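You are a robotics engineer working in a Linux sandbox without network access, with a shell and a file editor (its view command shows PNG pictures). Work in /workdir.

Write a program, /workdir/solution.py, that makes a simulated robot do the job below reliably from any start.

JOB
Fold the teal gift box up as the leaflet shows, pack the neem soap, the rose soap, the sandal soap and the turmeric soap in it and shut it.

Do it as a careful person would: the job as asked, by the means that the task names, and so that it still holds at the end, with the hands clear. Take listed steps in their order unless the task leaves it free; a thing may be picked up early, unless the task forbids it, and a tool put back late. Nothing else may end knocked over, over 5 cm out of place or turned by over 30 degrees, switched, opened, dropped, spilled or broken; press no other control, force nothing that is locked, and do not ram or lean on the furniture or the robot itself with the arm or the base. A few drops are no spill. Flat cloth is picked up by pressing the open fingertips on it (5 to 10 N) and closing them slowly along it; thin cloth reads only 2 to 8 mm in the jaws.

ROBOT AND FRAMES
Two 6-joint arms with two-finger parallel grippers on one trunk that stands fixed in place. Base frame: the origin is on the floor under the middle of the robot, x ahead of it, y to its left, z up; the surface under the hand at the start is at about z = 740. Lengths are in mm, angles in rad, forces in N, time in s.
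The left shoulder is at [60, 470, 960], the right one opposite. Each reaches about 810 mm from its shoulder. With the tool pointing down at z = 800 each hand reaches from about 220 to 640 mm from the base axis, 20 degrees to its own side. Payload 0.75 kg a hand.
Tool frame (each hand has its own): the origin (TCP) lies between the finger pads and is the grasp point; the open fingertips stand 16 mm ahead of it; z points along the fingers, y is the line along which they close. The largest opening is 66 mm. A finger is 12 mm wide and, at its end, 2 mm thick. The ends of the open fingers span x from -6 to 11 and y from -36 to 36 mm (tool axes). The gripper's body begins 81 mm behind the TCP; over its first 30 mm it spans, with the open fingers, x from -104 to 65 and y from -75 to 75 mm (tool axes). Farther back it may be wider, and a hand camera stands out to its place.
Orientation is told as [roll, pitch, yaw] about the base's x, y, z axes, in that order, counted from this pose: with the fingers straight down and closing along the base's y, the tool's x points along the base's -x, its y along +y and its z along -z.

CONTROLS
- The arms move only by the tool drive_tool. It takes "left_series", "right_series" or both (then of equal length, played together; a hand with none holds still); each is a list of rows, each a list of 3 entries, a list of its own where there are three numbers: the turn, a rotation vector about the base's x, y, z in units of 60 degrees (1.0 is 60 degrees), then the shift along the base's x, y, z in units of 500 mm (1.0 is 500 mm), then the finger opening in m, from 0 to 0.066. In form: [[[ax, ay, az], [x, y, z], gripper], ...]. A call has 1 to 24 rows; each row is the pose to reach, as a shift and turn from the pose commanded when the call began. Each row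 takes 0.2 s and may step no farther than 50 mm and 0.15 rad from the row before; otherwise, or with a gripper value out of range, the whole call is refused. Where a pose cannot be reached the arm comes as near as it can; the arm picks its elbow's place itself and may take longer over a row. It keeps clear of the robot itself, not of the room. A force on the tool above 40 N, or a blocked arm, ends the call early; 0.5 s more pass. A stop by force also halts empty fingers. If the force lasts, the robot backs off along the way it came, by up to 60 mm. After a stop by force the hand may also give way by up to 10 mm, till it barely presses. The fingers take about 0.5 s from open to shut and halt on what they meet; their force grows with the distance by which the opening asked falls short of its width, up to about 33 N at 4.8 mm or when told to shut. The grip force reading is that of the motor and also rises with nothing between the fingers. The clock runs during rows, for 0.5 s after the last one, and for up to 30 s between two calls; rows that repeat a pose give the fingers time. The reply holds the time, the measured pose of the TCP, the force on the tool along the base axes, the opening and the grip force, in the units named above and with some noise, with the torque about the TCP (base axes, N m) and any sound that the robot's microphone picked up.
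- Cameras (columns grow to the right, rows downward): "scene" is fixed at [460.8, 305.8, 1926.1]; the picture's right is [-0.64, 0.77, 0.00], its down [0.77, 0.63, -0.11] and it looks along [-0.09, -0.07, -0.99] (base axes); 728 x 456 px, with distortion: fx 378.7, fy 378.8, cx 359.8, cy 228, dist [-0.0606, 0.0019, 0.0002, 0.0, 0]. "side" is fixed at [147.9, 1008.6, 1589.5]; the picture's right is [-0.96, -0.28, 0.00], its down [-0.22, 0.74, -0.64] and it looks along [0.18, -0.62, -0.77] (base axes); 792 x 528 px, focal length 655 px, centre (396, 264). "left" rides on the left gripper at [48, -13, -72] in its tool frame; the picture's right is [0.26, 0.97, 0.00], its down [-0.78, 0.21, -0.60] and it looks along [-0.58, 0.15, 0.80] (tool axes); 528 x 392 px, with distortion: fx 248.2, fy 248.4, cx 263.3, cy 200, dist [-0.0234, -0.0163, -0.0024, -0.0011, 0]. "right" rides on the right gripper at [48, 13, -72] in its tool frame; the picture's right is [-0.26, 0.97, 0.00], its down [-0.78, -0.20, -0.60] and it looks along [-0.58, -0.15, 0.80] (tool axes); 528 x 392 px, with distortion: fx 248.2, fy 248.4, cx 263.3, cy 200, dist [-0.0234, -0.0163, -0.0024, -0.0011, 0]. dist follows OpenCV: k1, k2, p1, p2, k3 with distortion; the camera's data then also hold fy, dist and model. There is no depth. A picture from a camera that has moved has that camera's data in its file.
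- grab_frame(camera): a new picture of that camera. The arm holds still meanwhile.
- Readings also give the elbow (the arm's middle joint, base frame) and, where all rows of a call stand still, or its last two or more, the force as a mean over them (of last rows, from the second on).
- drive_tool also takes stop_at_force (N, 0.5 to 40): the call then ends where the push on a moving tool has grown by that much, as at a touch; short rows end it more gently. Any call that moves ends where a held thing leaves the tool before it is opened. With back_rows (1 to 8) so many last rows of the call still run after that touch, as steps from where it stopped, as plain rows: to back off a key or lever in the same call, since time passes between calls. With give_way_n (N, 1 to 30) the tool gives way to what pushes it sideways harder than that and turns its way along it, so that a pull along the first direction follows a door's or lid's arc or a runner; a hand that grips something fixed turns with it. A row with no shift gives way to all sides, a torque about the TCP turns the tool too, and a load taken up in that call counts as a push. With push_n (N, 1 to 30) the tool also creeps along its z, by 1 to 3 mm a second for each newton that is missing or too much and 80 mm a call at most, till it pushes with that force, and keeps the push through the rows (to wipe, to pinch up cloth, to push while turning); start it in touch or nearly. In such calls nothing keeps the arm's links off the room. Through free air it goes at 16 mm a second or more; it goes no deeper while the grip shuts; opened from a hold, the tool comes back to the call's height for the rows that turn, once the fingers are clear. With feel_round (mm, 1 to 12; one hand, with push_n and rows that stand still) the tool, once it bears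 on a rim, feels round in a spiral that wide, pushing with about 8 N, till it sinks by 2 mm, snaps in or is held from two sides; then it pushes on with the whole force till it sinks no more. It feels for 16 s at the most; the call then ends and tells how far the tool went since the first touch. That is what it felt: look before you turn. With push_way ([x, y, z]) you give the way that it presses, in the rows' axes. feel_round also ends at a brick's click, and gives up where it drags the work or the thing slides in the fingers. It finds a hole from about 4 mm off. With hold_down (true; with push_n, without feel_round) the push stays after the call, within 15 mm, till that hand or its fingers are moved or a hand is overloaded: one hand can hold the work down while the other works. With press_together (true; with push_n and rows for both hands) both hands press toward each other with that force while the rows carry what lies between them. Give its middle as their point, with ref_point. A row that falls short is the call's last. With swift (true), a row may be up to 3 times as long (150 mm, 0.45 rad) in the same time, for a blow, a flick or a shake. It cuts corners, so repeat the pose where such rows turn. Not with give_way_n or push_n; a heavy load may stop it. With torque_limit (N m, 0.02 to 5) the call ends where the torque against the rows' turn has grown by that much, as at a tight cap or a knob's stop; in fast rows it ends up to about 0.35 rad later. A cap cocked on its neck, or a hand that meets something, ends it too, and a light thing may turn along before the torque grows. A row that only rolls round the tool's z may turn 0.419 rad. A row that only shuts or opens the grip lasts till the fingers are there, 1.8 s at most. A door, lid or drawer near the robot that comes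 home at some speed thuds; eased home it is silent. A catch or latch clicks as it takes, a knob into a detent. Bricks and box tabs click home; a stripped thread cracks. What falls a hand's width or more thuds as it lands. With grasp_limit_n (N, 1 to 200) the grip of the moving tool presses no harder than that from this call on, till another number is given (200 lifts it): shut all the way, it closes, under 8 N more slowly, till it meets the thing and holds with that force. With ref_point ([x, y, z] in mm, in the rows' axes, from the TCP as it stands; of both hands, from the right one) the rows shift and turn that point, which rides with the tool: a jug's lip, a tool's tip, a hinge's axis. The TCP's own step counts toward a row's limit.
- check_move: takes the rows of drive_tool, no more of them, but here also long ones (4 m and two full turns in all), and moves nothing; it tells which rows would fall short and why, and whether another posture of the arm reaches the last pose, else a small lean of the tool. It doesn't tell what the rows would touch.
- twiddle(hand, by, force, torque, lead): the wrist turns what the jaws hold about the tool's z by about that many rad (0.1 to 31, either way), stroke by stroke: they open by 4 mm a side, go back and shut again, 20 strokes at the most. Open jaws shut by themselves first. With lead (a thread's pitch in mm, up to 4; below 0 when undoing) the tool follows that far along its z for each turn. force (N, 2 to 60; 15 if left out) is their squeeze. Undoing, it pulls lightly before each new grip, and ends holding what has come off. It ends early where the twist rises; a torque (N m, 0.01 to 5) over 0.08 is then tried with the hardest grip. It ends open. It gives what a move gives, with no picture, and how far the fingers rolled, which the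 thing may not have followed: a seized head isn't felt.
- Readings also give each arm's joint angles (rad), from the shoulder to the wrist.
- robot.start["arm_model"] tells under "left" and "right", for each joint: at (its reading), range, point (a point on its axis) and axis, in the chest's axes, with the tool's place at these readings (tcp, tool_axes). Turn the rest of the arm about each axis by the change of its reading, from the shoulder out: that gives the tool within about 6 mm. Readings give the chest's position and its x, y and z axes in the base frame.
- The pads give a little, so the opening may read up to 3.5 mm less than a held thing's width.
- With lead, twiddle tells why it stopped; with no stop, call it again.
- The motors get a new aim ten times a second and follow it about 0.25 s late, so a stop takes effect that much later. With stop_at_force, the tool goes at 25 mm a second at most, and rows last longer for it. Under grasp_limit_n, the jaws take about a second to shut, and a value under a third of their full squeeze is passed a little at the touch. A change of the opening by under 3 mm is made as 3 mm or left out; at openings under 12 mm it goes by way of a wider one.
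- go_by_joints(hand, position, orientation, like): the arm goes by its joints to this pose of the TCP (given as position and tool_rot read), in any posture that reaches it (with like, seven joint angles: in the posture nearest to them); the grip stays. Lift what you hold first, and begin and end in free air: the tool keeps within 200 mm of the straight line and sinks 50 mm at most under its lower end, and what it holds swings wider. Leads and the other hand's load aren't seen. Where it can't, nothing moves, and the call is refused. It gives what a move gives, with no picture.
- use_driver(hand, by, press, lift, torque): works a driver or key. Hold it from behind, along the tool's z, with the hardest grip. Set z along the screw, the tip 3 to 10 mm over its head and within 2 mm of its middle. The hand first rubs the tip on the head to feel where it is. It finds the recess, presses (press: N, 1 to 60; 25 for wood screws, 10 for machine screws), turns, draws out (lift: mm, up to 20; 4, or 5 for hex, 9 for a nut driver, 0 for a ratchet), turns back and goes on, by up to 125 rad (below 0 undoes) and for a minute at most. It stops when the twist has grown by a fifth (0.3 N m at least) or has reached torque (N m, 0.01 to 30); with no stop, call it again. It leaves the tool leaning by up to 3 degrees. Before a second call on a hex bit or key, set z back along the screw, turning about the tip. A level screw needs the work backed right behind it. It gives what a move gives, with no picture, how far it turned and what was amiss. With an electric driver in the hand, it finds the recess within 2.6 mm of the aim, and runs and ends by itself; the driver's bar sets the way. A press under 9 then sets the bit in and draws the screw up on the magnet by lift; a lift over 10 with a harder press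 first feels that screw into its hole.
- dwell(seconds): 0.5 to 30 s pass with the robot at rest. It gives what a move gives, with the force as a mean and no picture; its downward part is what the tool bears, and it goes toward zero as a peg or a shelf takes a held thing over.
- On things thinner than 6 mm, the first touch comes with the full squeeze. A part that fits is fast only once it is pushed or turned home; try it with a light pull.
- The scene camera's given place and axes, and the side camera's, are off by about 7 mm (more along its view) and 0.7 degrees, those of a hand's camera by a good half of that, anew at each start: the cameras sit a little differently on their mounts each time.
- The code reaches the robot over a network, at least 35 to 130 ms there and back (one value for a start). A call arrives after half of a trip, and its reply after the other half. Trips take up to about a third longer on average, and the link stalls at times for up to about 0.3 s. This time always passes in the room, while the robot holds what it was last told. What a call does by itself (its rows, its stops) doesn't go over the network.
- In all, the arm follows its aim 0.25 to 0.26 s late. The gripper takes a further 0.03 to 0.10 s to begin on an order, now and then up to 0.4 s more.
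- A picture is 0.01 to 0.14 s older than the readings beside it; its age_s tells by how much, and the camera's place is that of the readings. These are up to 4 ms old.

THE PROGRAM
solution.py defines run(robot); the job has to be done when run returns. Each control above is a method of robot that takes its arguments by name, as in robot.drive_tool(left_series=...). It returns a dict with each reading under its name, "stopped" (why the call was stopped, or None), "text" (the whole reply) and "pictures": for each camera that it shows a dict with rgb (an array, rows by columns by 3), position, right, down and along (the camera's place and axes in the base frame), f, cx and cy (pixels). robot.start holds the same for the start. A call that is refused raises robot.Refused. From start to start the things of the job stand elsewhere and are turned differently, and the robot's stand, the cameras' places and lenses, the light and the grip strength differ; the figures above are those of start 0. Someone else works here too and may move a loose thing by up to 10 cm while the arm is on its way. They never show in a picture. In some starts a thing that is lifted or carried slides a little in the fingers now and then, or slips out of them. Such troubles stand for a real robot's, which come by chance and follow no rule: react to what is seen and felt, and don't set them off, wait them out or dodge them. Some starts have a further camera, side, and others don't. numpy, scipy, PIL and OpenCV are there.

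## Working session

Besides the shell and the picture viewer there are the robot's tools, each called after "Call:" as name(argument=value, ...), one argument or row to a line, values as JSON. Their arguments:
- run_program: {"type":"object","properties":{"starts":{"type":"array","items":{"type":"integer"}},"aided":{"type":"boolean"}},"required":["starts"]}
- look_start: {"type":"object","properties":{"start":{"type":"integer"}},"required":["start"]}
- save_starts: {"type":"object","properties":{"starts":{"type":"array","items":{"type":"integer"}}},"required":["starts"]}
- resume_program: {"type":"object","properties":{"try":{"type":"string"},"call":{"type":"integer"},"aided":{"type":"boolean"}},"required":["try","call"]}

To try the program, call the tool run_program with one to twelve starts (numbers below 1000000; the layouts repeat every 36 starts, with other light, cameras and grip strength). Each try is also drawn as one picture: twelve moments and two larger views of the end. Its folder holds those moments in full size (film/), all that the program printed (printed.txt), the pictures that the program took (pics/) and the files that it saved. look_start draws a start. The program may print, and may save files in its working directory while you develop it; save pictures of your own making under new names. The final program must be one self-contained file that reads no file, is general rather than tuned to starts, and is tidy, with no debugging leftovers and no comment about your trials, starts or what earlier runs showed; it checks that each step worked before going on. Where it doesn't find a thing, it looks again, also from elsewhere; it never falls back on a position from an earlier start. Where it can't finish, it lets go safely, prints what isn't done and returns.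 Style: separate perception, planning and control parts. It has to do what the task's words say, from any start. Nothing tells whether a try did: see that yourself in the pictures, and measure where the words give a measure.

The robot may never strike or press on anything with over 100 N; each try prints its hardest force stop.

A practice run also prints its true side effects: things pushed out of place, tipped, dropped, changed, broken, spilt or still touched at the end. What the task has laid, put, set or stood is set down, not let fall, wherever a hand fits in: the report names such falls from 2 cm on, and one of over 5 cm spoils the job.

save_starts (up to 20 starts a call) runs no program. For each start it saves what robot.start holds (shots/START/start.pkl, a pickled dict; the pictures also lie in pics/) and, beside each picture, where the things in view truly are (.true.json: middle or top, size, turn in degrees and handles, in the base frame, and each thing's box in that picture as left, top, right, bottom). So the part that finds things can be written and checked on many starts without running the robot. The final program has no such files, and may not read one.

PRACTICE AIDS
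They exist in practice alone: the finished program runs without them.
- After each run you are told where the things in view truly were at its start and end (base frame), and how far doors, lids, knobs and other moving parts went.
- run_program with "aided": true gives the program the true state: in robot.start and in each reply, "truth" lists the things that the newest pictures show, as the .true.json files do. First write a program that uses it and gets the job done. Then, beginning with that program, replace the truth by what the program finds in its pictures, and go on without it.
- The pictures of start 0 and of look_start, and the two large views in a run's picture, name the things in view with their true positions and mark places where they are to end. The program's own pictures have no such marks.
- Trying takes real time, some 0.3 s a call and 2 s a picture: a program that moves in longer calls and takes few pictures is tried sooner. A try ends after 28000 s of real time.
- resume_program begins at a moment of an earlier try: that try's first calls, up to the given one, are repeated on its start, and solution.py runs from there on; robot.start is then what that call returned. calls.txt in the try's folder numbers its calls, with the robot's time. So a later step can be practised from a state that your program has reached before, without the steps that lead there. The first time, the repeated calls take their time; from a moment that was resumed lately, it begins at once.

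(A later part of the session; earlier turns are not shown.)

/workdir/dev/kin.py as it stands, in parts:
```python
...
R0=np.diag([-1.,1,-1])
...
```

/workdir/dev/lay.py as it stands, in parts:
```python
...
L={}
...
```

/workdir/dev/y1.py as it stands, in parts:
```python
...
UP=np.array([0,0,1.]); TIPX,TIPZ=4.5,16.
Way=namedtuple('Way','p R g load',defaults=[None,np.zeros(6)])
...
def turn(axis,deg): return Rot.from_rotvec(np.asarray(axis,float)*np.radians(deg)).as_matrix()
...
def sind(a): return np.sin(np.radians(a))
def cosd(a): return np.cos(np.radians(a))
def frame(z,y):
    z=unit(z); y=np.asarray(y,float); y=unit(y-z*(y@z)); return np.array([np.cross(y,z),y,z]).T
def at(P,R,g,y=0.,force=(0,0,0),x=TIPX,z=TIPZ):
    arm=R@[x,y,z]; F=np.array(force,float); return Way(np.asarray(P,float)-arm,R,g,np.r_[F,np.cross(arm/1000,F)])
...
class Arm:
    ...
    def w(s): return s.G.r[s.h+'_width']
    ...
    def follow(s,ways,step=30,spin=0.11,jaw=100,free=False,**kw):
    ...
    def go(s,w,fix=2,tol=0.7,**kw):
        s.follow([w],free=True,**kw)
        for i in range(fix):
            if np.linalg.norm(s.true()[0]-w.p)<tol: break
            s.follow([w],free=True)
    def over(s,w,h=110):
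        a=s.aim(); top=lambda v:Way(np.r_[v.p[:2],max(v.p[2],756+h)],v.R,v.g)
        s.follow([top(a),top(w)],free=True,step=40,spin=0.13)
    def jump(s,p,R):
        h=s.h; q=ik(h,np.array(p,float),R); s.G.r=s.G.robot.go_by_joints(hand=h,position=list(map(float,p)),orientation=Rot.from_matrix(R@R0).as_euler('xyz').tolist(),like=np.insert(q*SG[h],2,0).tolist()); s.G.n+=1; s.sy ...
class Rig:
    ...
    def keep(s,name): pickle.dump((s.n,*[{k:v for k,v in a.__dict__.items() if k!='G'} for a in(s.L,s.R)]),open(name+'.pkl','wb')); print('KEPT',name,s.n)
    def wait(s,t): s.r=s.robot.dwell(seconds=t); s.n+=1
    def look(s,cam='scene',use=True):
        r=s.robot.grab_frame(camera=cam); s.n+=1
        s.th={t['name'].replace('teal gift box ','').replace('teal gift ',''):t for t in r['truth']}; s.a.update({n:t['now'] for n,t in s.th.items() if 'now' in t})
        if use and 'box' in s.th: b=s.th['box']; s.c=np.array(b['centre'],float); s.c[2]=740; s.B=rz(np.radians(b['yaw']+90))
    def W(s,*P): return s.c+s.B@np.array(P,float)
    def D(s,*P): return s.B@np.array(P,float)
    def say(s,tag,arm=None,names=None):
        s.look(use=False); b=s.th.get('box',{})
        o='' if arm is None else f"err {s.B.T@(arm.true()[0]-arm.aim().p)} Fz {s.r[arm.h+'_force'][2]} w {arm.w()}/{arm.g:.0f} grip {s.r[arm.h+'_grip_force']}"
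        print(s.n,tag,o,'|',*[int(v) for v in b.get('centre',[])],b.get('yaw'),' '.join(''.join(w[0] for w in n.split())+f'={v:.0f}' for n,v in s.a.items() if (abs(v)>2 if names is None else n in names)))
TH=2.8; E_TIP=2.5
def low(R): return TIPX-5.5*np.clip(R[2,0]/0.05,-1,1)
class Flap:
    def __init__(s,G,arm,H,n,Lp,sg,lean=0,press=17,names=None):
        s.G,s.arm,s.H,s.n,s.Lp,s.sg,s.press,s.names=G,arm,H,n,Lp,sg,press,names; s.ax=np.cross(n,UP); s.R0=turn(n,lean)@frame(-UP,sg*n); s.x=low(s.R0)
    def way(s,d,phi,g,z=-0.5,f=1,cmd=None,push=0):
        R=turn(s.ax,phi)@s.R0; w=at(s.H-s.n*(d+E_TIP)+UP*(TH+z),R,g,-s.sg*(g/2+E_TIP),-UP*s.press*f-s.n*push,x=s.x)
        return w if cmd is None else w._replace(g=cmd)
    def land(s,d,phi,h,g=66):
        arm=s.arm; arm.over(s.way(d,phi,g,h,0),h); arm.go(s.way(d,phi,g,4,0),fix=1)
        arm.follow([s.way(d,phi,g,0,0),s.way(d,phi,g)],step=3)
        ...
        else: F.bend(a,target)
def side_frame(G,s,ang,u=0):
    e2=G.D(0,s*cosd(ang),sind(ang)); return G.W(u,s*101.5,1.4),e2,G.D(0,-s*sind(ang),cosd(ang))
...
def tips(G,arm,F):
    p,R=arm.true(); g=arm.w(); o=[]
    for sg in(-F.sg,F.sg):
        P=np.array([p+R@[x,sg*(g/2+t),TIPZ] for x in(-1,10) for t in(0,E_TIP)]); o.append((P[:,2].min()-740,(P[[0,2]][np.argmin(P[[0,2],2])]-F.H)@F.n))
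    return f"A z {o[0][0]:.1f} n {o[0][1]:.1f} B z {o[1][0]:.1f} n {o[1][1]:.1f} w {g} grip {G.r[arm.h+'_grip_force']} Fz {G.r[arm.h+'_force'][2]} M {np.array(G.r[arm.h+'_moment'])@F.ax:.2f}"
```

```bash
cd /workdir/dev; cat e16.py; cat mock.py; cat e13.py; cat flatfit.py; cat calfit3.py; cat lay.py; cat ../camlib.py; cat ../mont.py
```

```text
def test(G,L,tag,d,S,over=None,press=20,u=-45,pause=0):
    name='right side'; G.look(); Lp=48.2; F=Flap(G,L,G.W(u,-101.5,0),G.D(0,-1,0),Lp,-1,0,press=press,names=[name]); g0=min(66,Lp+d+3); a0=G.a[name]
    F.land(d,-3,30,g0); cmd=20 if over is None else g0-3-over
    L.follow([F.way(d,-3,g0-4,cmd=cmd)],grasp_limit_n=S); G.wait(0.5); print(tag,a0,tips(G,L,F)); log=[]
    for phi in(0,4,8,10,12,14,16,18,20):
        L.follow([F.way(d,phi,L.w(),cmd=cmd)],spin=0.03); G.look(use=False)
        log.append(f"{phi}:{G.a[name]:.0f}/{L.w()}/{G.r['left_grip_force']:.0f}")
        if phi==8 and pause: G.wait(pause); log.append(f'p{L.w()}')
        if G.a[name]<phi: break
    print('   ',*log)
    L.g=L.w(); L.follow([shifted(L.aim(),UP*4),shifted(L.aim(),UP*20,66)])
def run(robot):
    G=Rig(robot); L=G.L; L.jump([360,100,900],R0)
    test(G,L,'pause',14.8,13,pause=8); test(G,L,'position',7,200,over=3); test(G,L,'small e',7,13); test(G,L,'S7',7,7); test(G,L,'S20',14.8,20)
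import sys,pickle,json,glob,copy,numpy as np
import kin as K
from scipy.spatial.transform import Rotation as Rot
class Mock:
    class Refused(Exception): pass
    def __init__(s,n):
        s.start=pickle.load(open(f'/workdir/shots/{n}/start.pkl','rb')); th={}
        for f in glob.glob(f'/workdir/shots/{n}/pics/*.true.json'):
            for t in json.load(open(f))['things']: th[t['name']]=t
        for n in 'left side,right side,left front ear,right front ear,left back ear,right back ear,front wall,wall top,inner wall,back wall,lid,lid flap,left lid wing,right lid wing'.split(','): th.setdefault('teal gift box '+n,{'name':'teal gift box '+n,'now':0.0}); th['teal gift box '+n]['now']=float(sys.argv[2]) if len(sys.argv)>2 else 0.
        if len(sys.argv)>3: th['teal gift box'].update(centre=[float(sys.argv[3]),float(sys.argv[4]),741],yaw=-90.)
        s.start['truth']=list(th.values()); s.r=dict(s.start); s.r['text']=''; s.t=0; s.calls=0
        s.q={h:K.joints(s.r,h) for h in K.SH}
    def put(s,h,q):
        s.q[h]=q; p,R=K.fk(h,q); s.r[h+'_position']=p; s.r[h+'_tool_rot']=Rot.from_matrix(R@K.R0).as_euler('xyz'); s.r[h+'_joint angles']=np.insert(q*K.SG[h],2,0)
    def drive_tool(s,**kw):
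        for h in K.SH:
            ser=kw.get(h+'_series')
            if not ser: continue
            assert len(ser)<=24
            p0,R0=K.fk(h,s.q[h]); lp,lR=p0,R0
            for a,d,g in ser:
                p=p0+np.array(d)*500; R=Rot.from_rotvec(np.array(a)*np.pi/3).as_matrix()@R0
                assert np.linalg.norm(p-lp)<50 and Rot.from_matrix(R@lR.T).magnitude()<0.15 and 0<=g<=0.066,(p-lp,Rot.from_matrix(R@lR.T).magnitude(),g)
                q=K.ik(h,p,R,s.q[h])
                if K.margin(q)<0: print('MOCK out of reach',h,p,q); continue
                s.put(h,q); lp,lR=p,R; s.r[h+'_width']=g*1000
            n=len(ser)
        s.t+=0.5+0.2*n; s.calls+=1; s.r['time']=s.t; return dict(s.r)
    def go_by_joints(s,hand,position,orientation,like):
        s.put(hand,K.ik(hand,np.array(position),Rot.from_euler('xyz',orientation).as_matrix()@K.R0,np.delete(like,2)*K.SG[hand])); return dict(s.r)
    def dwell(s,seconds): s.t+=seconds; return dict(s.r)
    def grab_frame(s,camera): return {k:s.r[k] for k in('pictures','truth','text')}
if __name__=='__main__':
    import runpy,os; os.chdir('/tmp'); m=Mock(int(sys.argv[1])); runpy.run_path('/workdir/solution.py')['run'](m); print('mock ok',m.calls,'calls',round(m.t),'s')
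def run(robot):
    G=Rig(robot); G.L.jump([330,330,950],R0); G.R.jump([330,-400,950],R0)
    fold(G,['left side'],(0,101.5),(0,1),48.2,128,68,1)
    carry(G,G.L,1,(398,120),0)
    fold(G,['right side'],(-35,-101.5),(0,-1),48.2,128,68,-1,lean=15)
    G.L.over(Way(np.array([330,330,900.]),R0,66)); G.say('end'); G.keep('sides')
import sys; sys.path.insert(0,'..')
from kin import *
from camlib import project
import cv2,pickle
from scipy.optimize import least_squares
from scipy.ndimage import map_coordinates
HALF=[(-167,0),(-167,39),(-170.2,41),(-170.2,71),(-167,73),(-167,96.5),(-122,99.3),(-122,104.5),(-122,138),(-104,148),(-64,148),(-64,149.7),(63,149.7),(63,148),(100,148),(118,138),(118,104.5),(120.5,99),(125,112.5),(140,126),(163,137.5),(214,137.5),(229.5,99),(237.5,98.5),(237.5,92),(276.5,81),(276.5,0)]
def teal(rgb):
    f=rgb.astype(np.float32); s=f.sum(2)+30
    return ((f[...,1]+f[...,2])/2-f[...,0])/s, f.mean(2)
def samples(half,step=5):
    P=np.array(half+[(u,-v) for u,v in half[::-1]],float); pts=[];ns=[]
    for a,b in zip(P,np.roll(P,-1,0)):
        L=np.linalg.norm(b-a)
        if L<8: continue
        n=int(L/step); t=(b-a)/L
        for k in range(n): pts.append(a+(b-a)*(k+.5)/n); ns.append([-t[1],t[0]])
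    return np.array(pts),np.array(ns)
def moved(cam,x):
    R=Rot.from_rotvec(x[3:]/1000).as_matrix(); c=dict(cam); c['position']=np.array(cam['position'])+x[:3]
    for k in('right','down','along'): c[k]=R@np.array(cam[k])
    return c
def fit(cam,c,yaw,half=HALF,x=None):
    T,V=teal(cam['rgb']); pts,ns=samples(half); Rz=rz(yaw)
    W=np.c_[pts,np.zeros(len(pts))]@Rz.T+[c[0],c[1],0]; N=np.c_[ns,np.zeros(len(pts))]@Rz.T
    face=((np.array(cam['position'])-W)*N).sum(1)>0
    W[:,2]=np.where(face,740.3,742.8)
    x=np.zeros(6) if x is None else x
    for rng in [30,22,14,8,5,3,3]:
        cm=moved(cam,x); uv=project(cm,W); n=project(cm,W+N*0.5)-uv
        t=project(cm,W+np.cross(N,[0,0,1])*0.5)-uv; t/=np.linalg.norm(t,axis=1)[:,None]
        n2=np.c_[-t[:,1],t[:,0]]; n2*=np.sign((n2*n).sum(1))[:,None]
        s=np.arange(-rng-3,rng+3.1,0.5); Q=uv[:,None]+s[None,:,None]*n2[:,None]
        pr=map_coordinates(T,[Q[...,1],Q[...,0]],order=1,cval=np.nan); pv=map_coordinates(V,[Q[...,1],Q[...,0]],order=1,cval=0)
        g=np.nan_to_num(pr[:,4:-8]-pr[:,8:-4]); g*=(pr[:,:-12]>0.09)&(pr[:,12:]<-0.02)&(pv[:,12:]>70)
        k=g.argmax(1); i=np.arange(len(k)); ok=g[i,k]>0.08
        lo=pr[i,k+12]; hi=pr[i,k]; fr=np.array([np.clip((pr[j,k[j]:k[j]+13]-lo[j])/(hi[j]-lo[j]+1e-9),0,1).sum() for j in i])
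        d=s[k]+(fr-0.5)*0.5; tg=uv+d[:,None]*n2
        if ok.sum()<30: return None
        f=lambda y: np.r_[((project(moved(cam,y),W[ok])-tg[ok])*n2[ok]).sum(1),y[:3]/50,y[3:]/300]
        r=least_squares(f,x,loss='cauchy',f_scale=max(0.4,rng/6)); x=r.x
    g=np.abs(r.fun[:-6])<0.8
    return x,np.median(np.abs(r.fun[:-6])),ok.sum(),(W[ok][g],tg[ok][g],n2[ok][g])
def boxpose(truth):
    th={t['name']:t for t in truth}; b=th['teal gift box']; return np.array(b['centre'],float),np.radians(b['yaw']+90)
if __name__=='__main__':
    us=np.arange(290,-190,-0.33); vs=np.arange(160,-160,-0.33); U,Vv=np.meshgrid(us,vs,indexing='ij'); acc=0;wt=0
    for run in ['004_start9','004_start10']:
        D=pickle.load(open(f'../runs/{run}/log.pkl','rb')); c,yaw=boxpose(D['truth'])
        for e in D['log']:
            if 'pic' not in e: continue
            o=fit(e['pic'],c,yaw)
            if o is None or o[1]>1.0 or o[2]<90: continue
            cm=moved(e['pic'],o[0]); W=np.stack([U,Vv,np.zeros_like(U)],-1)@rz(yaw).T+[c[0],c[1],742.5]
            uv=project(cm,W).astype(np.float32); im=cv2.remap(cm['rgb'],uv[...,0],uv[...,1],cv2.INTER_CUBIC).astype(np.float32)
            ok=cv2.erode((cm['rgb'].max(2)>75).astype(np.uint8),np.ones((1,1))); ok=cv2.morphologyEx(ok,cv2.MORPH_CLOSE,np.ones((7,7))); ok=cv2.erode(ok,np.ones((9,9)))
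            d=np.linalg.norm(W-cm['position'],axis=-1); dep=(W-cm['position'])@cm['along']
            w=cv2.remap(ok,uv[...,0],uv[...,1],cv2.INTER_NEAREST)*(dep>0.55*d)*(200/d)**6*((cm['position'][2]-742)/d)**4
            acc=acc+im*w[...,None]; wt=wt+w
    im=(acc/(wt[...,None]+1e-9)).clip(0,255).astype(np.uint8); np.save('mosaic.npy',im)
    im=im[...,::-1].copy()
    for u in range(-180,290,20): y=int((290-u)/0.33); cv2.line(im,(0,y),(12,y),(0,0,255),1); cv2.putText(im,str(u),(14,y+4),0,0.4,(0,0,255))
    for v in range(-140,150,20): x=int((160-v)/0.33); cv2.line(im,(x,0),(x,12),(0,0,255),1); cv2.putText(im,str(v),(x-10,24),0,0.4,(0,0,255))
    for u,v in HALF:
        for s in(1,-1): cv2.circle(im,(int((160-s*v)/0.33),int((290-u)/0.33)),2,(0,0,255),-1)
    cv2.imwrite('../pics/m.png',im)
from flatfit import *
from fitplay import grav
import os
np.set_printoptions(linewidth=220,suppress=True,precision=1)
if not os.path.exists('cal3.pkl'):
  out={}
  for run in ['004_start9','004_start10']:
    D=pickle.load(open(f'../runs/{run}/log.pkl','rb')); c,yaw=boxpose(D['truth'])
    for e in D['log']:
        if 'pic' not in e: continue
        o=fit(e['pic'],c,yaw)
        if o is None or o[1]>0.3 or o[2]<60: continue
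        cam={k:v for k,v in e['pic'].items() if k!='rgb'}
        out.setdefault((run,e['h']),[]).append((cam,o[3],e['r2'],c,o[1]))
  pickle.dump(out,open('cal3.pkl','wb'))
out=pickle.load(open('cal3.pkl','rb'))
def CR(c): return np.array([c['right'],c['down'],c['along']]).T
def gen(h,q,x):
    A=Rot.from_rotvec(x[21:24]/1000).as_matrix()@rz(q[0]); s=SH[h]+x[18:21]
    A=A@rx(x[27]/1000)
    el=s+A@ry(q[1]+OFF)@[0,0,LU+x[24]]
    F=A@ry(q[1]+OFF)@rz(x[28]/1000)@rx(x[29]/1000)@ry(q[2]-OFF-np.pi/2); w=el+F[:,0]*(LF+x[25])
    R=F@rx(q[3])@rz(x[30]/1000)@ry(q[4])@rz(x[31]/1000)@rx(q[5])@T0
    return w+R[:,2]*LT,R
N=51
for (run,h),S in out.items():
    print(run,h,len(S),'own',np.median([s[4] for s in S]).round(2)); pre=[]
    for cam,cor,r,c,_ in S:
        p,R=pose(r,h); q=ik(h,p,R,joints(r,h))
        pre.append((q,grav(h,q),R.T@(cam['position']-p),R.T@CR(cam),cam,[a[::3] for a in cor],c))
    def res(y,idx):
        x=np.zeros(N); x[idx]=y; o=[]
        for q,g,tp,tR,cam,(W,tg,n),c in pre:
            p,R=gen(h,q+(x[:6]+x[6:12]*g+x[32:38]*(q-[0,0.5,1.3,0,1.2,0])+x[45:51]*np.tanh(g/0.03))/1000,x)
            cR=R@Rot.from_rotvec(x[15:18]/1000).as_matrix()@tR
            cm=dict(cam,position=p+R@(tp+x[12:15]),right=cR[:,0],down=cR[:,1],along=cR[:,2],f=cam['f']+x[41],fy=cam['fy']+x[41],cx=cam['cx']+x[42],cy=cam['cy']+x[43],dist=np.array(cam['dist'])+[x[44]/1000,0,0,0,0])
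            o.append(((project(cm,(W-c)@rz(x[40]/1000).T+c+[x[38],x[39],0])-tg)*n).sum(1))
        pr=x/60; pr[38:40]=x[38:40]*3; pr[40]=x[40]/3
        return np.r_[np.concatenate(o),pr]
    for name,idx in [('off',[]),('base',range(18,24)),('sag',range(7,11)),('links',[24,25]),('twist',range(27,32)),('gain',range(32,38)),('lens',range(41,45)),('bl',range(48,51)),('all',range(N))]:
        ii=sorted(set(list(idx)+list(range(6))+list(range(12,18))+[38,39,40]))
        s=least_squares(res,np.zeros(len(ii)),args=(ii,),loss='soft_l1',max_nfev=15); x=np.zeros(N); x[ii]=s.x
        print('  ',name,'med px %.2f 90%% %.2f'%tuple(np.percentile(np.abs(s.fun[:-N]),[50,90])),'| off',x[:6],'cam',x[12:18],x[list(idx)] if name!='all' else '')
import sys; sys.path.insert(0,'..')
import json,glob,numpy as np,pickle
L={}
for s in range(36):
    th={}
    for f in glob.glob(f'/workdir/shots/{s}/pics/*.true.json'):
        for t in json.load(open(f))['things']: th[t['name']]=t
    L[s]=th
if __name__=='__main__':
    for s,th in L.items():
        b=th.get('teal gift box'); t=th.get('guest soap tray')
        st=pickle.load(open(f'/workdir/shots/{s}/start.pkl','rb'))
        print(s,b and (b['centre'][:2],round(b['yaw']+90)),t and (t['centre'][:2],round(t['yaw'])),'side' in st['pictures'])
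import numpy as np, cv2, json, pickle
def project(cam,P):
    P=np.asarray(P,float); d=P-np.asarray(cam['position'],float)
    z=d@np.asarray(cam['along']); x=(d@np.asarray(cam['right']))/z; y=(d@np.asarray(cam['down']))/z
    k=cam.get('dist')
    if k is not None:
        k1,k2,p1,p2,k3=k; r2=x*x+y*y; g=1+k1*r2+k2*r2*r2+k3*r2**3
        x,y=x*g+2*p1*x*y+p2*(r2+2*x*x), y*g+p1*(r2+2*y*y)+2*p2*x*y
    return np.stack([cam['f']*x+cam['cx'],cam.get('fy',cam['f'])*y+cam['cy']],-1)
def topview(cam,x0,x1,y0,y1,z,res=1.0):
    xs=np.arange(x1,x0,-res); ys=np.arange(y1,y0,-res)
    X,Y=np.meshgrid(xs,ys,indexing='ij')
    uv=project(cam,np.stack([X,Y,np.full_like(X,z)],-1)).astype(np.float32)
    return cv2.remap(cam['rgb'],uv[...,0],uv[...,1],cv2.INTER_CUBIC)
def load(s): return pickle.load(open(f'/workdir/shots/{s}/start.pkl','rb'))
import sys,cv2,numpy as np,os
# usage: mont.py out cols scale files...
out,cols,sc=sys.argv[1],int(sys.argv[2]),float(sys.argv[3]); fs=sys.argv[4:]
W,H=int(528*sc),int(392*sc); ims=[]
for f in fs:
    im=cv2.imread(f); k=min(W/im.shape[1],H/im.shape[0]); im=cv2.resize(im,None,fx=k,fy=k,interpolation=cv2.INTER_CUBIC if k>1 else cv2.INTER_AREA)
    c=np.zeros((H,W,3),np.uint8); c[:min(H,im.shape[0]),:min(W,im.shape[1])]=im[:H,:W]
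    cv2.putText(c,os.path.basename(f)[:-4],(4,16),0,0.55,(0,255,255),2); ims.append(c)
while len(ims)%cols: ims.append(np.zeros((H,W,3),np.uint8))
cv2.imwrite(out,np.vstack([np.hstack(ims[i:i+cols]) for i in range(0,len(ims),cols)]))
```

View /workdir/pics/l3.png

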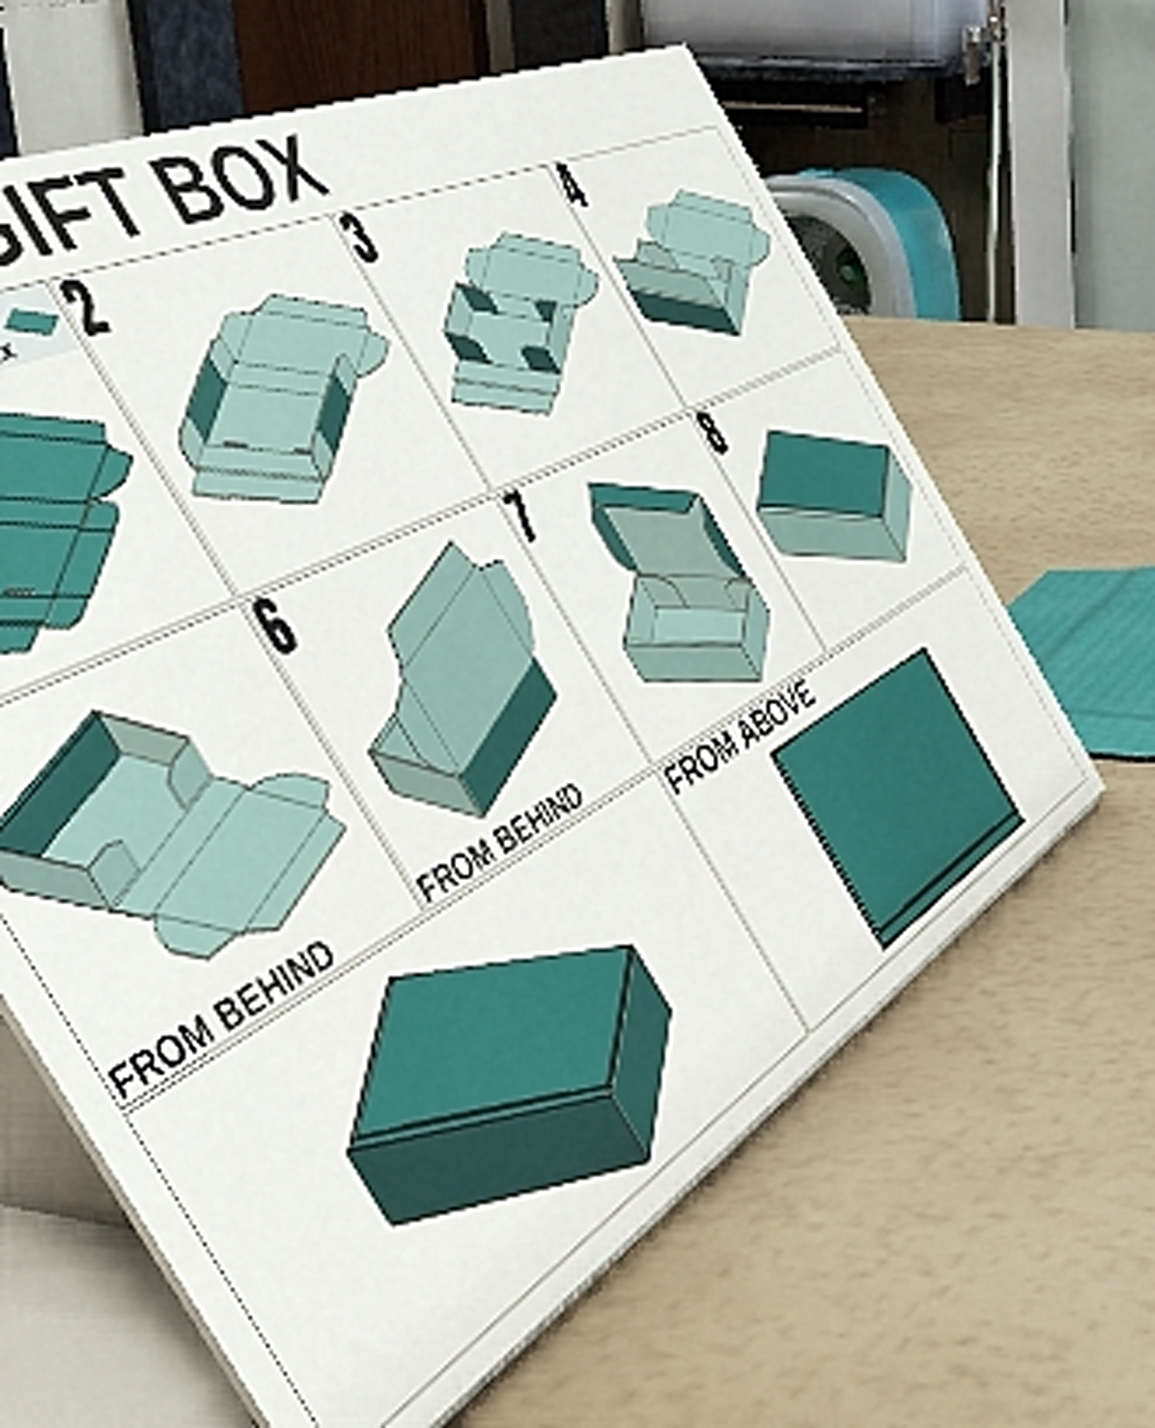

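View /workdir/start0/pics/000_side.png

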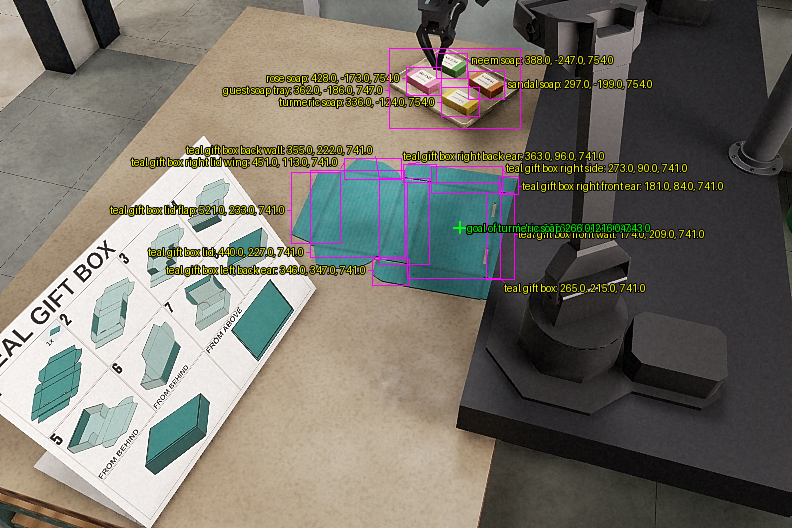

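```bash
cd /workdir; cat runs/027_start9/printed.txt; cat runs/026_start9/printed.txt | head -30; python3 -c "
import sys; sys.path.insert(0,'dev')
from lay import L
for n,t in L[9].items():
    if any(k in n for k in('lid','inner','neem','tray','back wall')) or n=='teal gift box': print({k:v for k,v in t.items() if k!='box'})
"; nproc; free -g | head -2
```

```text
pause 0.1 A z 1.8 n -14.6 B z -1.4 n 48.8 w 63.5 grip 12.1 Fz 14.6 M -0.83
    0:4/63.5/11 4:9/63.5/10 8:15/62.7/12 p62.7 10:18/62.3/11 12:3/33.8/1
position 3.1 A z 1.6 n -7.5 B z -1.1 n 48.3 w 55.9 grip 13.2 Fz 14.8 M -0.89
    0:7/55.9/12 4:11/55.5/12 8:16/55.5/12 10:18/55.1/11 12:21/55.1/10 14:23/54.7/10 16:26/54.7/9 18:28/54.3/8 20:30/54.3/8
small e 9.5 A z 1.6 n -3.5 B z -1.0 n 47.3 w 50.9 grip 11.5 Fz 12.6 M -0.74
    0:13/50.5/10 4:16/45.2/12 8:21/44.8/11 10:22/44.8/12 12:24/44.8/11 14:26/44.8/11 16:28/44.8/11 18:30/44.8/11 20:32/44.8/11
S7 12.0 A z 1.7 n -6.4 B z -1.0 n 46.7 w 53.2 grip 5.9 Fz 13.9 M -0.67
    0:15/53.2/6 4:20/52.8/4 8:22/49.4/9 10:24/49.0/8 12:27/49.0/8 14:29/49.0/7 16:31/48.6/7 18:33/48.6/7 20:34/48.3/5
S20 15.2 A z 1.6 n -3.5 B z -0.2 n 39.1 w 42.6 grip 19.5 Fz 12.5 M -0.03
    0:25/38.0/20 4:29/37.6/20 8:34/36.5/19 10:36/36.5/19 12:38/35.3/19 14:40/35.3/19 16:42/35.3/19 18:44/35.3/19 20:46/35.0/18
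   right side 0 [400. 122.]
    closed A z 1.8 n -14.4 B z -1.6 n 49.0 w 63.5 grip 9.2 Fz 10.7 M -0.38
10 tilted A z 1.8 n -15.1 B z 16.7 n -2.4 w 18.2 grip 0.1 Fz 14.8 M 0.05  | 403 125 741 -89.0 rs=0
  !! 12 stopped in row 3 (left hand): the force on the tool passed its limit at 40 N (the readings are from after the stop); the commanded pose is now the measured one []
   right side 0 [403. 126.]
  !! 15 None ['heard: thud']
    closed A z 1.7 n -13.3 B z -1.0 n 39.8 w 53.2 grip 9.8 Fz 12.7 M -0.59
   right side 1 [400. 137.]
    closed A z 1.7 n -13.2 B z -1.6 n 46.7 w 60.0 grip 9.7 Fz 9.3 M -0.02
29 tilted A z 1.2 n -18.6 B z 18.2 n -3.7 w 21.3 grip 0.0 Fz 18.3 M -0.04  | 404 149 742 -91.0 rs=6
   right side 6 [402. 150.]
    closed A z 2.0 n -13.3 B z -0.5 n 47.5 w 60.8 grip 10.1 Fz 8.6 M -0.04
40 tilted A z 1.8 n -16.9 B z 19.2 n -1.8 w 21.7 grip 0.1 Fz 14.2 M -0.18  | 406 163 742 -91.0 rs=7
   right side 7 [404. 163.]
    closed A z 2.2 n -11.3 B z -0.7 n 47.9 w 59.3 grip 9.5 Fz 10.9 M -0.27
51 tilted A z 1.9 n -20.0 B z 36.1 n 11.0 w 44.8 grip 8.4 Fz 23.1 M -0.38  | 411 181 742 -94.0 rs=52
55 end  | 409 180 742 -94.0 ls=67 rs=52
KEPT sides 55
{'name': 'teal gift box', 'centre': [342.0, 49.0, 741.0], 'size': [203.0, 133.0, 3.0], 'yaw': -95.0, 'tilt': 0, 'foot_top_z': [740.0, 743.0]}
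{'name': 'neem soap', 'centre': [480.0, -239.0, 754.0], 'size': [70.0, 40.0, 21.0], 'yaw': -100.0, 'tilt': 0, 'foot_top_z': [744.0, 765.0]}
{'name': 'teal gift box back wall', 'centre': [433.0, 41.0, 741.0], 'moves': 'turns', 'axis': [-0.09, -1.0, 0.0], 'pivot': [408.0, 43.0, 741.0], 'now': 0.0, 'shut_open': [90.0, 0.0]}
{'name': 'guest soap tray', 'centre': [428.0, -280.0, 747.0], 'size': [190.0, 220.0, 14.0], 'yaw': 167.0, 'tilt': 0, 'foot_top_z': [740.0, 754.0]}
{'name': 'teal gift box inner wall', 'centre': [198.0, 61.0, 741.0], 'handles': [[182.0, 62.0, 741.0]], 'moves': 'turns', 'axis': [0.09, 1.0, 0.0], 'pivot': [221.0, 59.0, 741.0], 'now': 0.0, 'shut_open': [90.0, 0.0]}
{'name': 'teal gift box lid', 'centre': [518.0, 34.0, 741.0], 'moves': 'turns', 'axis': [-0.09, -1.0, 0.0], 'pivot': [456.0, 39.0, 741.0], 'now': 0.0, 'shut_open': [90.0, 0.0]}
2
               total        used        free      shared  buff/cache   available
Mem:               3           0           3           0           0           3
```

```bash
cd /workdir/dev; python3 - <<'E'
s=open('y1.py').read()
a=s.index('class Flap:'); b=s.index('def side_frame')
new='''def rest_of(th): return float(np.interp(th,[17,22,30,46,59,86,125,170],[0,5,10,20,28,44,68,95]))
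class Flap:
    def __init__(s,G,arm,H,n,Lp,sg,lean=0,press=20,names=None):
        s.G,s.arm,s.H,s.n,s.Lp,s.sg,s.press,s.names=G,arm,H,n,Lp,sg,press,names; s.ax=np.cross(n,UP); s.R0=turn(n,lean)@frame(-UP,sg*n); s.x=low(s.R0)
    def way(s,d,phi,g,z=-0.5,f=1,cmd=None):
        R=turn(s.ax,phi)@s.R0; w=at(s.H-s.n*(d+E_TIP)+UP*(TH+z),R,g,-s.sg*(g/2+E_TIP),-UP*s.press*f,x=s.x)
        return w if cmd is None else w._replace(g=cmd)
    def land(s,d,phi,h,g=66):
        arm=s.arm; arm.over(s.way(d,phi,g,h,0),h); arm.go(s.way(d,phi,g,4,0),fix=1)
        arm.follow([s.way(d,phi,g,0,0),s.way(d,phi,g)],step=3)
    def gap(s,d,p,th):
        e=d+E_TIP; Lp=s.Lp; rel=th-p; edge=e*cosd(p)+Lp*cosd(rel)+1.4*sind(rel)-E_TIP-0.098*(Lp*sind(rel)-e*sind(p))
        return max(edge,(e*sind(th)+1.4-1.4*cosd(th))/sind(rel)-E_TIP) if rel>70 else edge
    def stuck(s,d,p,th0): return p+np.degrees(np.arcsin(min((s.Lp*sind(th0)+(d+E_TIP)*sind(p))/s.Lp,sind(75))))
    def prise(s,d,top=45,over=3):
        G,arm=s.G,s.arm; g0=s.Lp+d+3
        arm.follow([s.way(d,-3,g0-3,cmd=g0-3-over)],grasp_limit_n=200); G.wait(0.5); g1=arm.w(); print('    closed',tips(G,arm,s))
        gs=[(p,g1+s.gap(d,p,s.stuck(d,p,0))-s.gap(d,0,0)) for p in np.r_[-2,0,2,np.linspace(5,top,14)]]
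        arm.follow([s.way(d,p,g,cmd=g-over) for p,g in gs]); G.say('tilted '+tips(G,arm,s),None,s.names)
        return s.stuck(d,top,0)
    def back(s,d,top,g):
        s.arm.g=s.arm.w(); s.arm.follow([s.way(d,top,s.arm.g),s.way(d,top*0.8,g),s.way(d,0,g)],jaw=7)
    def bend(s,d,th0,target,top=45):
        G,arm=s.G,s.arm; ways=[]
        for p in np.linspace(0,top,10): th=min(s.stuck(d,p,th0-1),target); ways.append(s.way(d,p,s.gap(d,p,th)))
        if th-top>44: ways+=[s.way(d,top,s.gap(d,top,t)) for t in np.linspace(th,target,6)[1:]]; th=target
        arm.follow(ways,jaw=4,grasp_limit_n=16); G.wait(4 if th==target else 0.5); G.say(f'held {th:.0f} '+tips(G,arm,s),None,s.names)
        return th
    def off(s,d,top):
        g=min(66,s.Lp+d+3); s.arm.g=s.arm.w(); s.arm.follow([s.way(d,top,s.arm.g),s.way(d,25,g),s.way(d,25,g,2,0),s.way(d,20,g,50,0)],step=20,jaw=7)
def fold(G,name,Hb,nb,Lp,target,sg,lean=0,arm=None,top=45,d=8):
    G.look(); F=Flap(G,arm or G.L,G.W(*Hb,0),G.D(*nb,0),Lp,sg,lean,names=name); g0=Lp+d+3; F.land(d,-3,40,g0)
    for k in range(6):
        a=sum(G.a.get(n,0) for n in name)
        th=F.prise(d,top) if a<12 else F.bend(d,a,target,top)
        if th==target: break
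        F.back(d,top,g0); G.say('back '+tips(G,F.arm,F),None,name)
    F.off(d,top); G.say('off',None,name)
'''
open('y2.py','w').write(s[:a]+new+s[b:])
E
cat > e17.py <<'E'
def run(robot):
    G=Rig(robot); G.L.jump([360,100,900],R0)
    fold(G,['right side'],(-35,-101.5),(0,-1),48.2,130,-1)
    G.L.over(Way(np.array([330,330,900.]),R0,66)); G.say('end'); G.keep('sides')
E
cat kin.py y2.py e17.py > ../solution.py; python3 mock.py 9 30 400 122 | tail -12
```

```text
19 held 85 A z -31.9 n -27.4 B z -3.7 n 3.4 w 40.61083427801563 grip 0.0 Fz -0.5 M 0.04  | 400 122 741 -90.0 rs=30
21 back A z -21.7 n -14.1 B z -23.8 n 45.1 w 59.2 grip 0.0 Fz -0.5 M 0.04  | 400 122 741 -90.0 rs=30
24 held 85 A z -31.9 n -27.4 B z -3.7 n 3.4 w 40.61083427801563 grip 0.0 Fz -0.5 M 0.04  | 400 122 741 -90.0 rs=30
26 back A z -21.7 n -14.1 B z -23.8 n 45.1 w 59.2 grip 0.0 Fz -0.5 M 0.04  | 400 122 741 -90.0 rs=30
29 held 85 A z -31.9 n -27.4 B z -3.7 n 3.4 w 40.61083427801563 grip 0.0 Fz -0.5 M 0.04  | 400 122 741 -90.0 rs=30
31 back A z -21.7 n -14.1 B z -23.8 n 45.1 w 59.2 grip 0.0 Fz -0.5 M 0.04  | 400 122 741 -90.0 rs=30
34 held 85 A z -31.9 n -27.4 B z -3.7 n 3.4 w 40.61083427801563 grip 0.0 Fz -0.5 M 0.04  | 400 122 741 -90.0 rs=30
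36 back A z -21.7 n -14.1 B z -23.8 n 45.1 w 59.2 grip 0.0 Fz -0.5 M 0.04  | 400 122 741 -90.0 rs=30
38 off  | 400 122 741 -90.0 rs=30
40 end  | 400 122 741 -90.0 bw=30 rs=30 fw=30 rbe=30 wt=30 rfe=30 ls=30 iw=30 l=30 lfe=30 lbe=30 lf=30 llw=30 rlw=30
KEPT sides 40
mock ok 18 calls 47 s
```

Call:
resume_program(
  try="020_start9",
  call=45,
  aided=true,
)

```text
start 9: the program ran to its end; ended at 126 s after 40 calls; force stops 0; side effects: none; picture: runs/028_start9/film.png
truly, at the start (base frame, mm): teal gift box middle [342.0, 49.0, 741.0], turned -95.0 degrees; neem soap middle [480.0, -239.0, 754.0], turned -100.0 degrees; teal gift box inside top [344.0, 49.0, 743.0], turned -95.0 degrees; rose soap middle [399.0, -220.0, 754.0], turned -105.0 degrees; sandal soap middle [457.0, -340.0, 754.0], turned -107.0 degrees; turmeric soap middle [375.0, -321.0, 754.0], turned -101.0 degrees; teal gift box back wall middle [433.0, 41.0, 741.0], turned to 0.0 degrees (shut 90.0, open 0.0); guest soap tray middle [428.0, -280.0, 747.0], turned 167.0 degrees; teal gift box right side middle [331.0, -76.0, 741.0], turned to 0.0 degrees (shut 90.0, open 0.0); teal gift box front wall middle [252.0, 56.0, 741.0], turned to -0.0 degrees (shut 90.0, open 0.0); teal gift box right back ear middle [421.0, -84.0, 741.0], turned to 0.0 degrees (shut 90.0, open 0.0); teal gift box wall top middle [224.0, 59.0, 741.0], turned to -0.0 degrees (shut 90.0, open 0.0); teal gift box right front ear middle [239.0, -68.0, 741.0], turned to -0.0 degrees (shut 90.0, open 0.0); teal gift box left side middle [353.0, 174.0, 741.0], turned to -0.0 degrees (shut 90.0, open 0.0); teal gift box inner wall middle [198.0, 61.0, 741.0], turned to 0.0 degrees (shut 90.0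, open 0.0); teal gift box lid middle [518.0, 34.0, 741.0], turned to 0.0 degrees (shut 90.0, open 0.0)
truly, at the end (base frame, mm): teal gift box middle [396.0, 147.0, 742.0], turned -89.0 degrees; neem soap middle [480.0, -239.0, 754.0], turned -100.0 degrees; teal gift box inside top [397.0, 147.0, 743.0], turned -89.0 degrees; rose soap middle [399.0, -220.0, 754.0], turned -105.0 degrees; sandal soap middle [457.0, -340.0, 754.0], turned -107.0 degrees; turmeric soap middle [375.0, -321.0, 754.0], turned -101.0 degrees; teal gift box left front ear middle [302.0, 257.0, 764.0], turned to -1.2 degrees (shut 90.0, open 0.0); teal gift box left side middle [394.0, 258.0, 764.0], turned to 68.1 degrees (shut 90.0, open 0.0); teal gift box left back ear middle [484.0, 259.0, 764.0], turned to -1.3 degrees (shut 90.0, open 0.0); teal gift box front wall middle [305.0, 146.0, 742.0], turned to 0.7 degrees (shut 90.0, open 0.0); teal gift box wall top middle [277.0, 146.0, 742.0], turned to -0.0 degrees (shut 90.0, open 0.0); guest soap tray middle [428.0, -280.0, 747.0], turned 167.0 degrees; teal gift box inner wall middle [251.0, 145.0, 742.0], turned to -0.0 degrees (shut 90.0, open 0.0); teal gift box back wall middle [486.0, 148.0, 742.0], turned to -0.0 degrees (shut 90.0, open 0.0); teal gift box left lid wing middle [573.0, 264.0, 742.0], turned to 0.1 degrees (shut 90.0, open 0.0); box leaflet middle [581.0, 515.0, 873.0], turned -89.0 degrees
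truly, parts that move: teal gift box back wall turns from 90 (shut) to 0 (open) degrees: 0 at the start, 0 to 0.5 on the way, -0 at the end; teal gift box right side turns from 90 (shut) to 0 (open) degrees: 0 at the start, 0 to 52 on the way, 10.8 at the end; teal gift box front wall turns from 90 (shut) to 0 (open) degrees: -0 at the start, -0 to 0.8 on the way, 0.7 at the end; teal gift box right back ear turns from 90 (shut) to 0 (open) degrees: 0 at the start, 0 to 0.2 on the way, 0.2 at the end; teal gift box wall top turns from 90 (shut) to 0 (open) degrees: -0 at the start, -0 to -0 on the way, -0 at the end; teal gift box right front ear turns from 90 (shut) to 0 (open) degrees: -0 at the start, -0 to 0.2 on the way, 0.2 at the end; teal gift box left side turns from 90 (shut) to 0 (open) degrees: -0 at the start, -0 to 68.5 on the way, 68.1 at the end; teal gift box inner wall turns from 90 (shut) to 0 (open) degrees: 0 at the start, 0 to 0 on the way, -0 at the end
    closed A z 1.7 n -6.1 B z -1.0 n 49.3 w 55.5 grip 6.1 Fz 15.0 M -0.44
10 tilted A z 1.1 n -7.2 B z 37.2 n 27.7 w 49.0 grip 0.0 Fz 21.2 M -0.19  | 401 122 742 -89.0 rs=8
12 back A z 1.6 n -8.9 B z 1.9 n 51.5 w 60.4 grip 3.7 Fz 26.5 M -0.56  | 398 124 742 -88.0 rs=8
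    closed A z 1.5 n -6.7 B z -1.1 n 48.4 w 55.1 grip 5.9 Fz 26.6 M -0.27
16 tilted A z 1.4 n -6.4 B z 35.8 n 27.0 w 46.7 grip 3.8 Fz 18.3 M -0.28  | 400 127 741 -90.0 rs=52
18 back A z 1.9 n -9.0 B z 2.0 n 51.0 w 60.0 grip 3.6 Fz 25.9 M -0.48  | 398 130 742 -89.0 rs=22
21 held 75 A z 1.4 n -6.6 B z 35.8 n 26.3 w 46.4 grip 3.5 Fz 26.9 M -0.38  | 398 129 742 -89.0 rs=49
23 back A z 1.8 n -8.1 B z 2.4 n 51.9 w 60.0 grip 1.4 Fz 23.0 M -0.37  | 396 130 742 -88.0 rs=23
26 held 77 A z 1.3 n -7.3 B z 34.1 n 24.0 w 44.1 grip 0.0 Fz 21.8 M -0.14  | 396 129 742 -88.0 rs=23
28 back A z 1.9 n -8.9 B z 2.5 n 51.4 w 60.4 grip 2.4 Fz 25.4 M -0.48  | 394 131 742 -87.0 rs=23
31 held 77 A z 1.7 n -5.5 B z 35.0 n 26.2 w 44.8 grip 5.6 Fz 22.5 M -0.29  | 395 130 742 -87.0 rs=51
  !! 32 stopped in row 1 (left hand): the held thing left the tool; the commanded pose is now the measured one []
33 back A z 2.2 n -4.4 B z 35.5 n 26.9 w 44.5 grip 4.3 Fz 0.5 M -0.23  | 395 130 741 -87.0 rs=50
36 held 130 A z 1.7 n -13.0 B z 7.6 n -8.6 w 6.1 grip 0.1 Fz 19.2 M -0.01  | 395 145 746 -90.0 rs=2
38 off  | 396 147 742 -89.0 rs=11
40 end  | 396 147 742 -89.0 ls=68 rs=11
KEPT sides 40
```

```bash
cd /workdir/dev; python3 - <<'E'
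s=open('y2.py').read()
a=s.index('    def stuck('); b=s.index('def side_frame')
new='''    def stuck(s,d,p,th0,k=1): return p+np.degrees(np.arcsin(min((s.Lp*sind(th0)+k*(d+E_TIP)*sind(p))/s.Lp,sind(75))))
    def prise(s,top=42,d=10):
        G,arm=s.G,s.arm; g0=s.Lp+d+3; s.land(d,-3,40,g0); cmd=g0-6.2
        for k in range(3):
            arm.follow([s.way(d,-3,g0-3.5,cmd=cmd)],grasp_limit_n=200); G.wait(0.5); print('    closed',tips(G,arm,s))
            if G.r[arm.h+'_grip_force']>10: break
            cmd-=3.05
        g1=arm.w(); gs=[(p,g1+s.gap(d,p,s.stuck(d,p,0))-s.gap(d,0,0)) for p in np.r_[-2,0,2,np.linspace(5,top,13)]]
        arm.follow([s.way(d,p,g,cmd=cmd-3.05*(p>17)) for p,g in gs]); G.say('tilted '+tips(G,arm,s),None,s.names)
        s.off(d,top,g0)
    def bend(s,th0,target,top=45,dmax=30):
        G,arm=s.G,s.arm; ways=[]; d=min(dmax,61-s.Lp*cosd(th0)); s.land(d,0,65)
        for p in np.linspace(0,top,10): th=min(s.stuck(d,p,th0-2,0.85),target); ways.append(s.way(d,p,s.gap(d,p,th)))
        if th-top>44: ways+=[s.way(d,top,s.gap(d,top,t)) for t in np.linspace(th,target,6)[1:]]; th=target
        arm.follow(ways,jaw=4,grasp_limit_n=16); G.wait(4 if th==target else 0.5); G.say(f'held {th:.0f} d {d:.0f} '+tips(G,arm,s),None,s.names)
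        s.off(d,top,min(66,max(arm.w()+12,d+s.Lp*cosd(0.55*th-10)+5)))
    def off(s,d,top,g):
        arm=s.arm; arm.g=arm.w(); ws=lambda:[s.way(d,top,arm.g,f=0.5),s.way(d,top,(arm.g+g)/2,2,0),s.way(d,28,g,8,0),s.way(d,20,g,55,0)]
        if not arm.follow(ws(),step=20,jaw=8): arm.follow(ws()[1:],step=20,jaw=8)
def fold(G,name,Hb,nb,Lp,target,rest,sg,lean=0,arm=None,dmax=30):
    for k in range(7):
        G.look(); a=sum(G.a.get(n,0) for n in name); print('  ',name[0],round(a),G.c[:2])
        if a>rest: return
        F=Flap(G,arm or G.L,G.W(*Hb,0),G.D(*nb,0),Lp,sg,lean,names=name)
        if a<14: F.prise()
        else: F.bend(a,target,dmax=dmax)
'''
open('y2.py','w').write(s[:a]+new+s[b:])
E
cat > e17.py <<'E'
def run(robot):
    G=Rig(robot); G.L.jump([360,100,900],R0)
    fold(G,['right side'],(-35,-101.5),(0,-1),48.2,132,62,-1)
    G.L.over(Way(np.array([330,330,900.]),R0,66)); G.say('end'); G.keep('sides')
E
cat kin.py y2.py e17.py > ../solution.py; python3 mock.py 9 30 400 122 | tail -3;  python3 mock.py 9 0 400 122 | tail -3
```

```text
66 end  | 400 122 741 -90.0 bw=30 rs=30 fw=30 rbe=30 wt=30 rfe=30 ls=30 iw=30 l=30 lfe=30 lbe=30 lf=30 llw=30 rlw=30
KEPT sides 66
mock ok 43 calls 112 s
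101 end  | 400 122 741 -90.0 
KEPT sides 101
mock ok 64 calls 102 s
```

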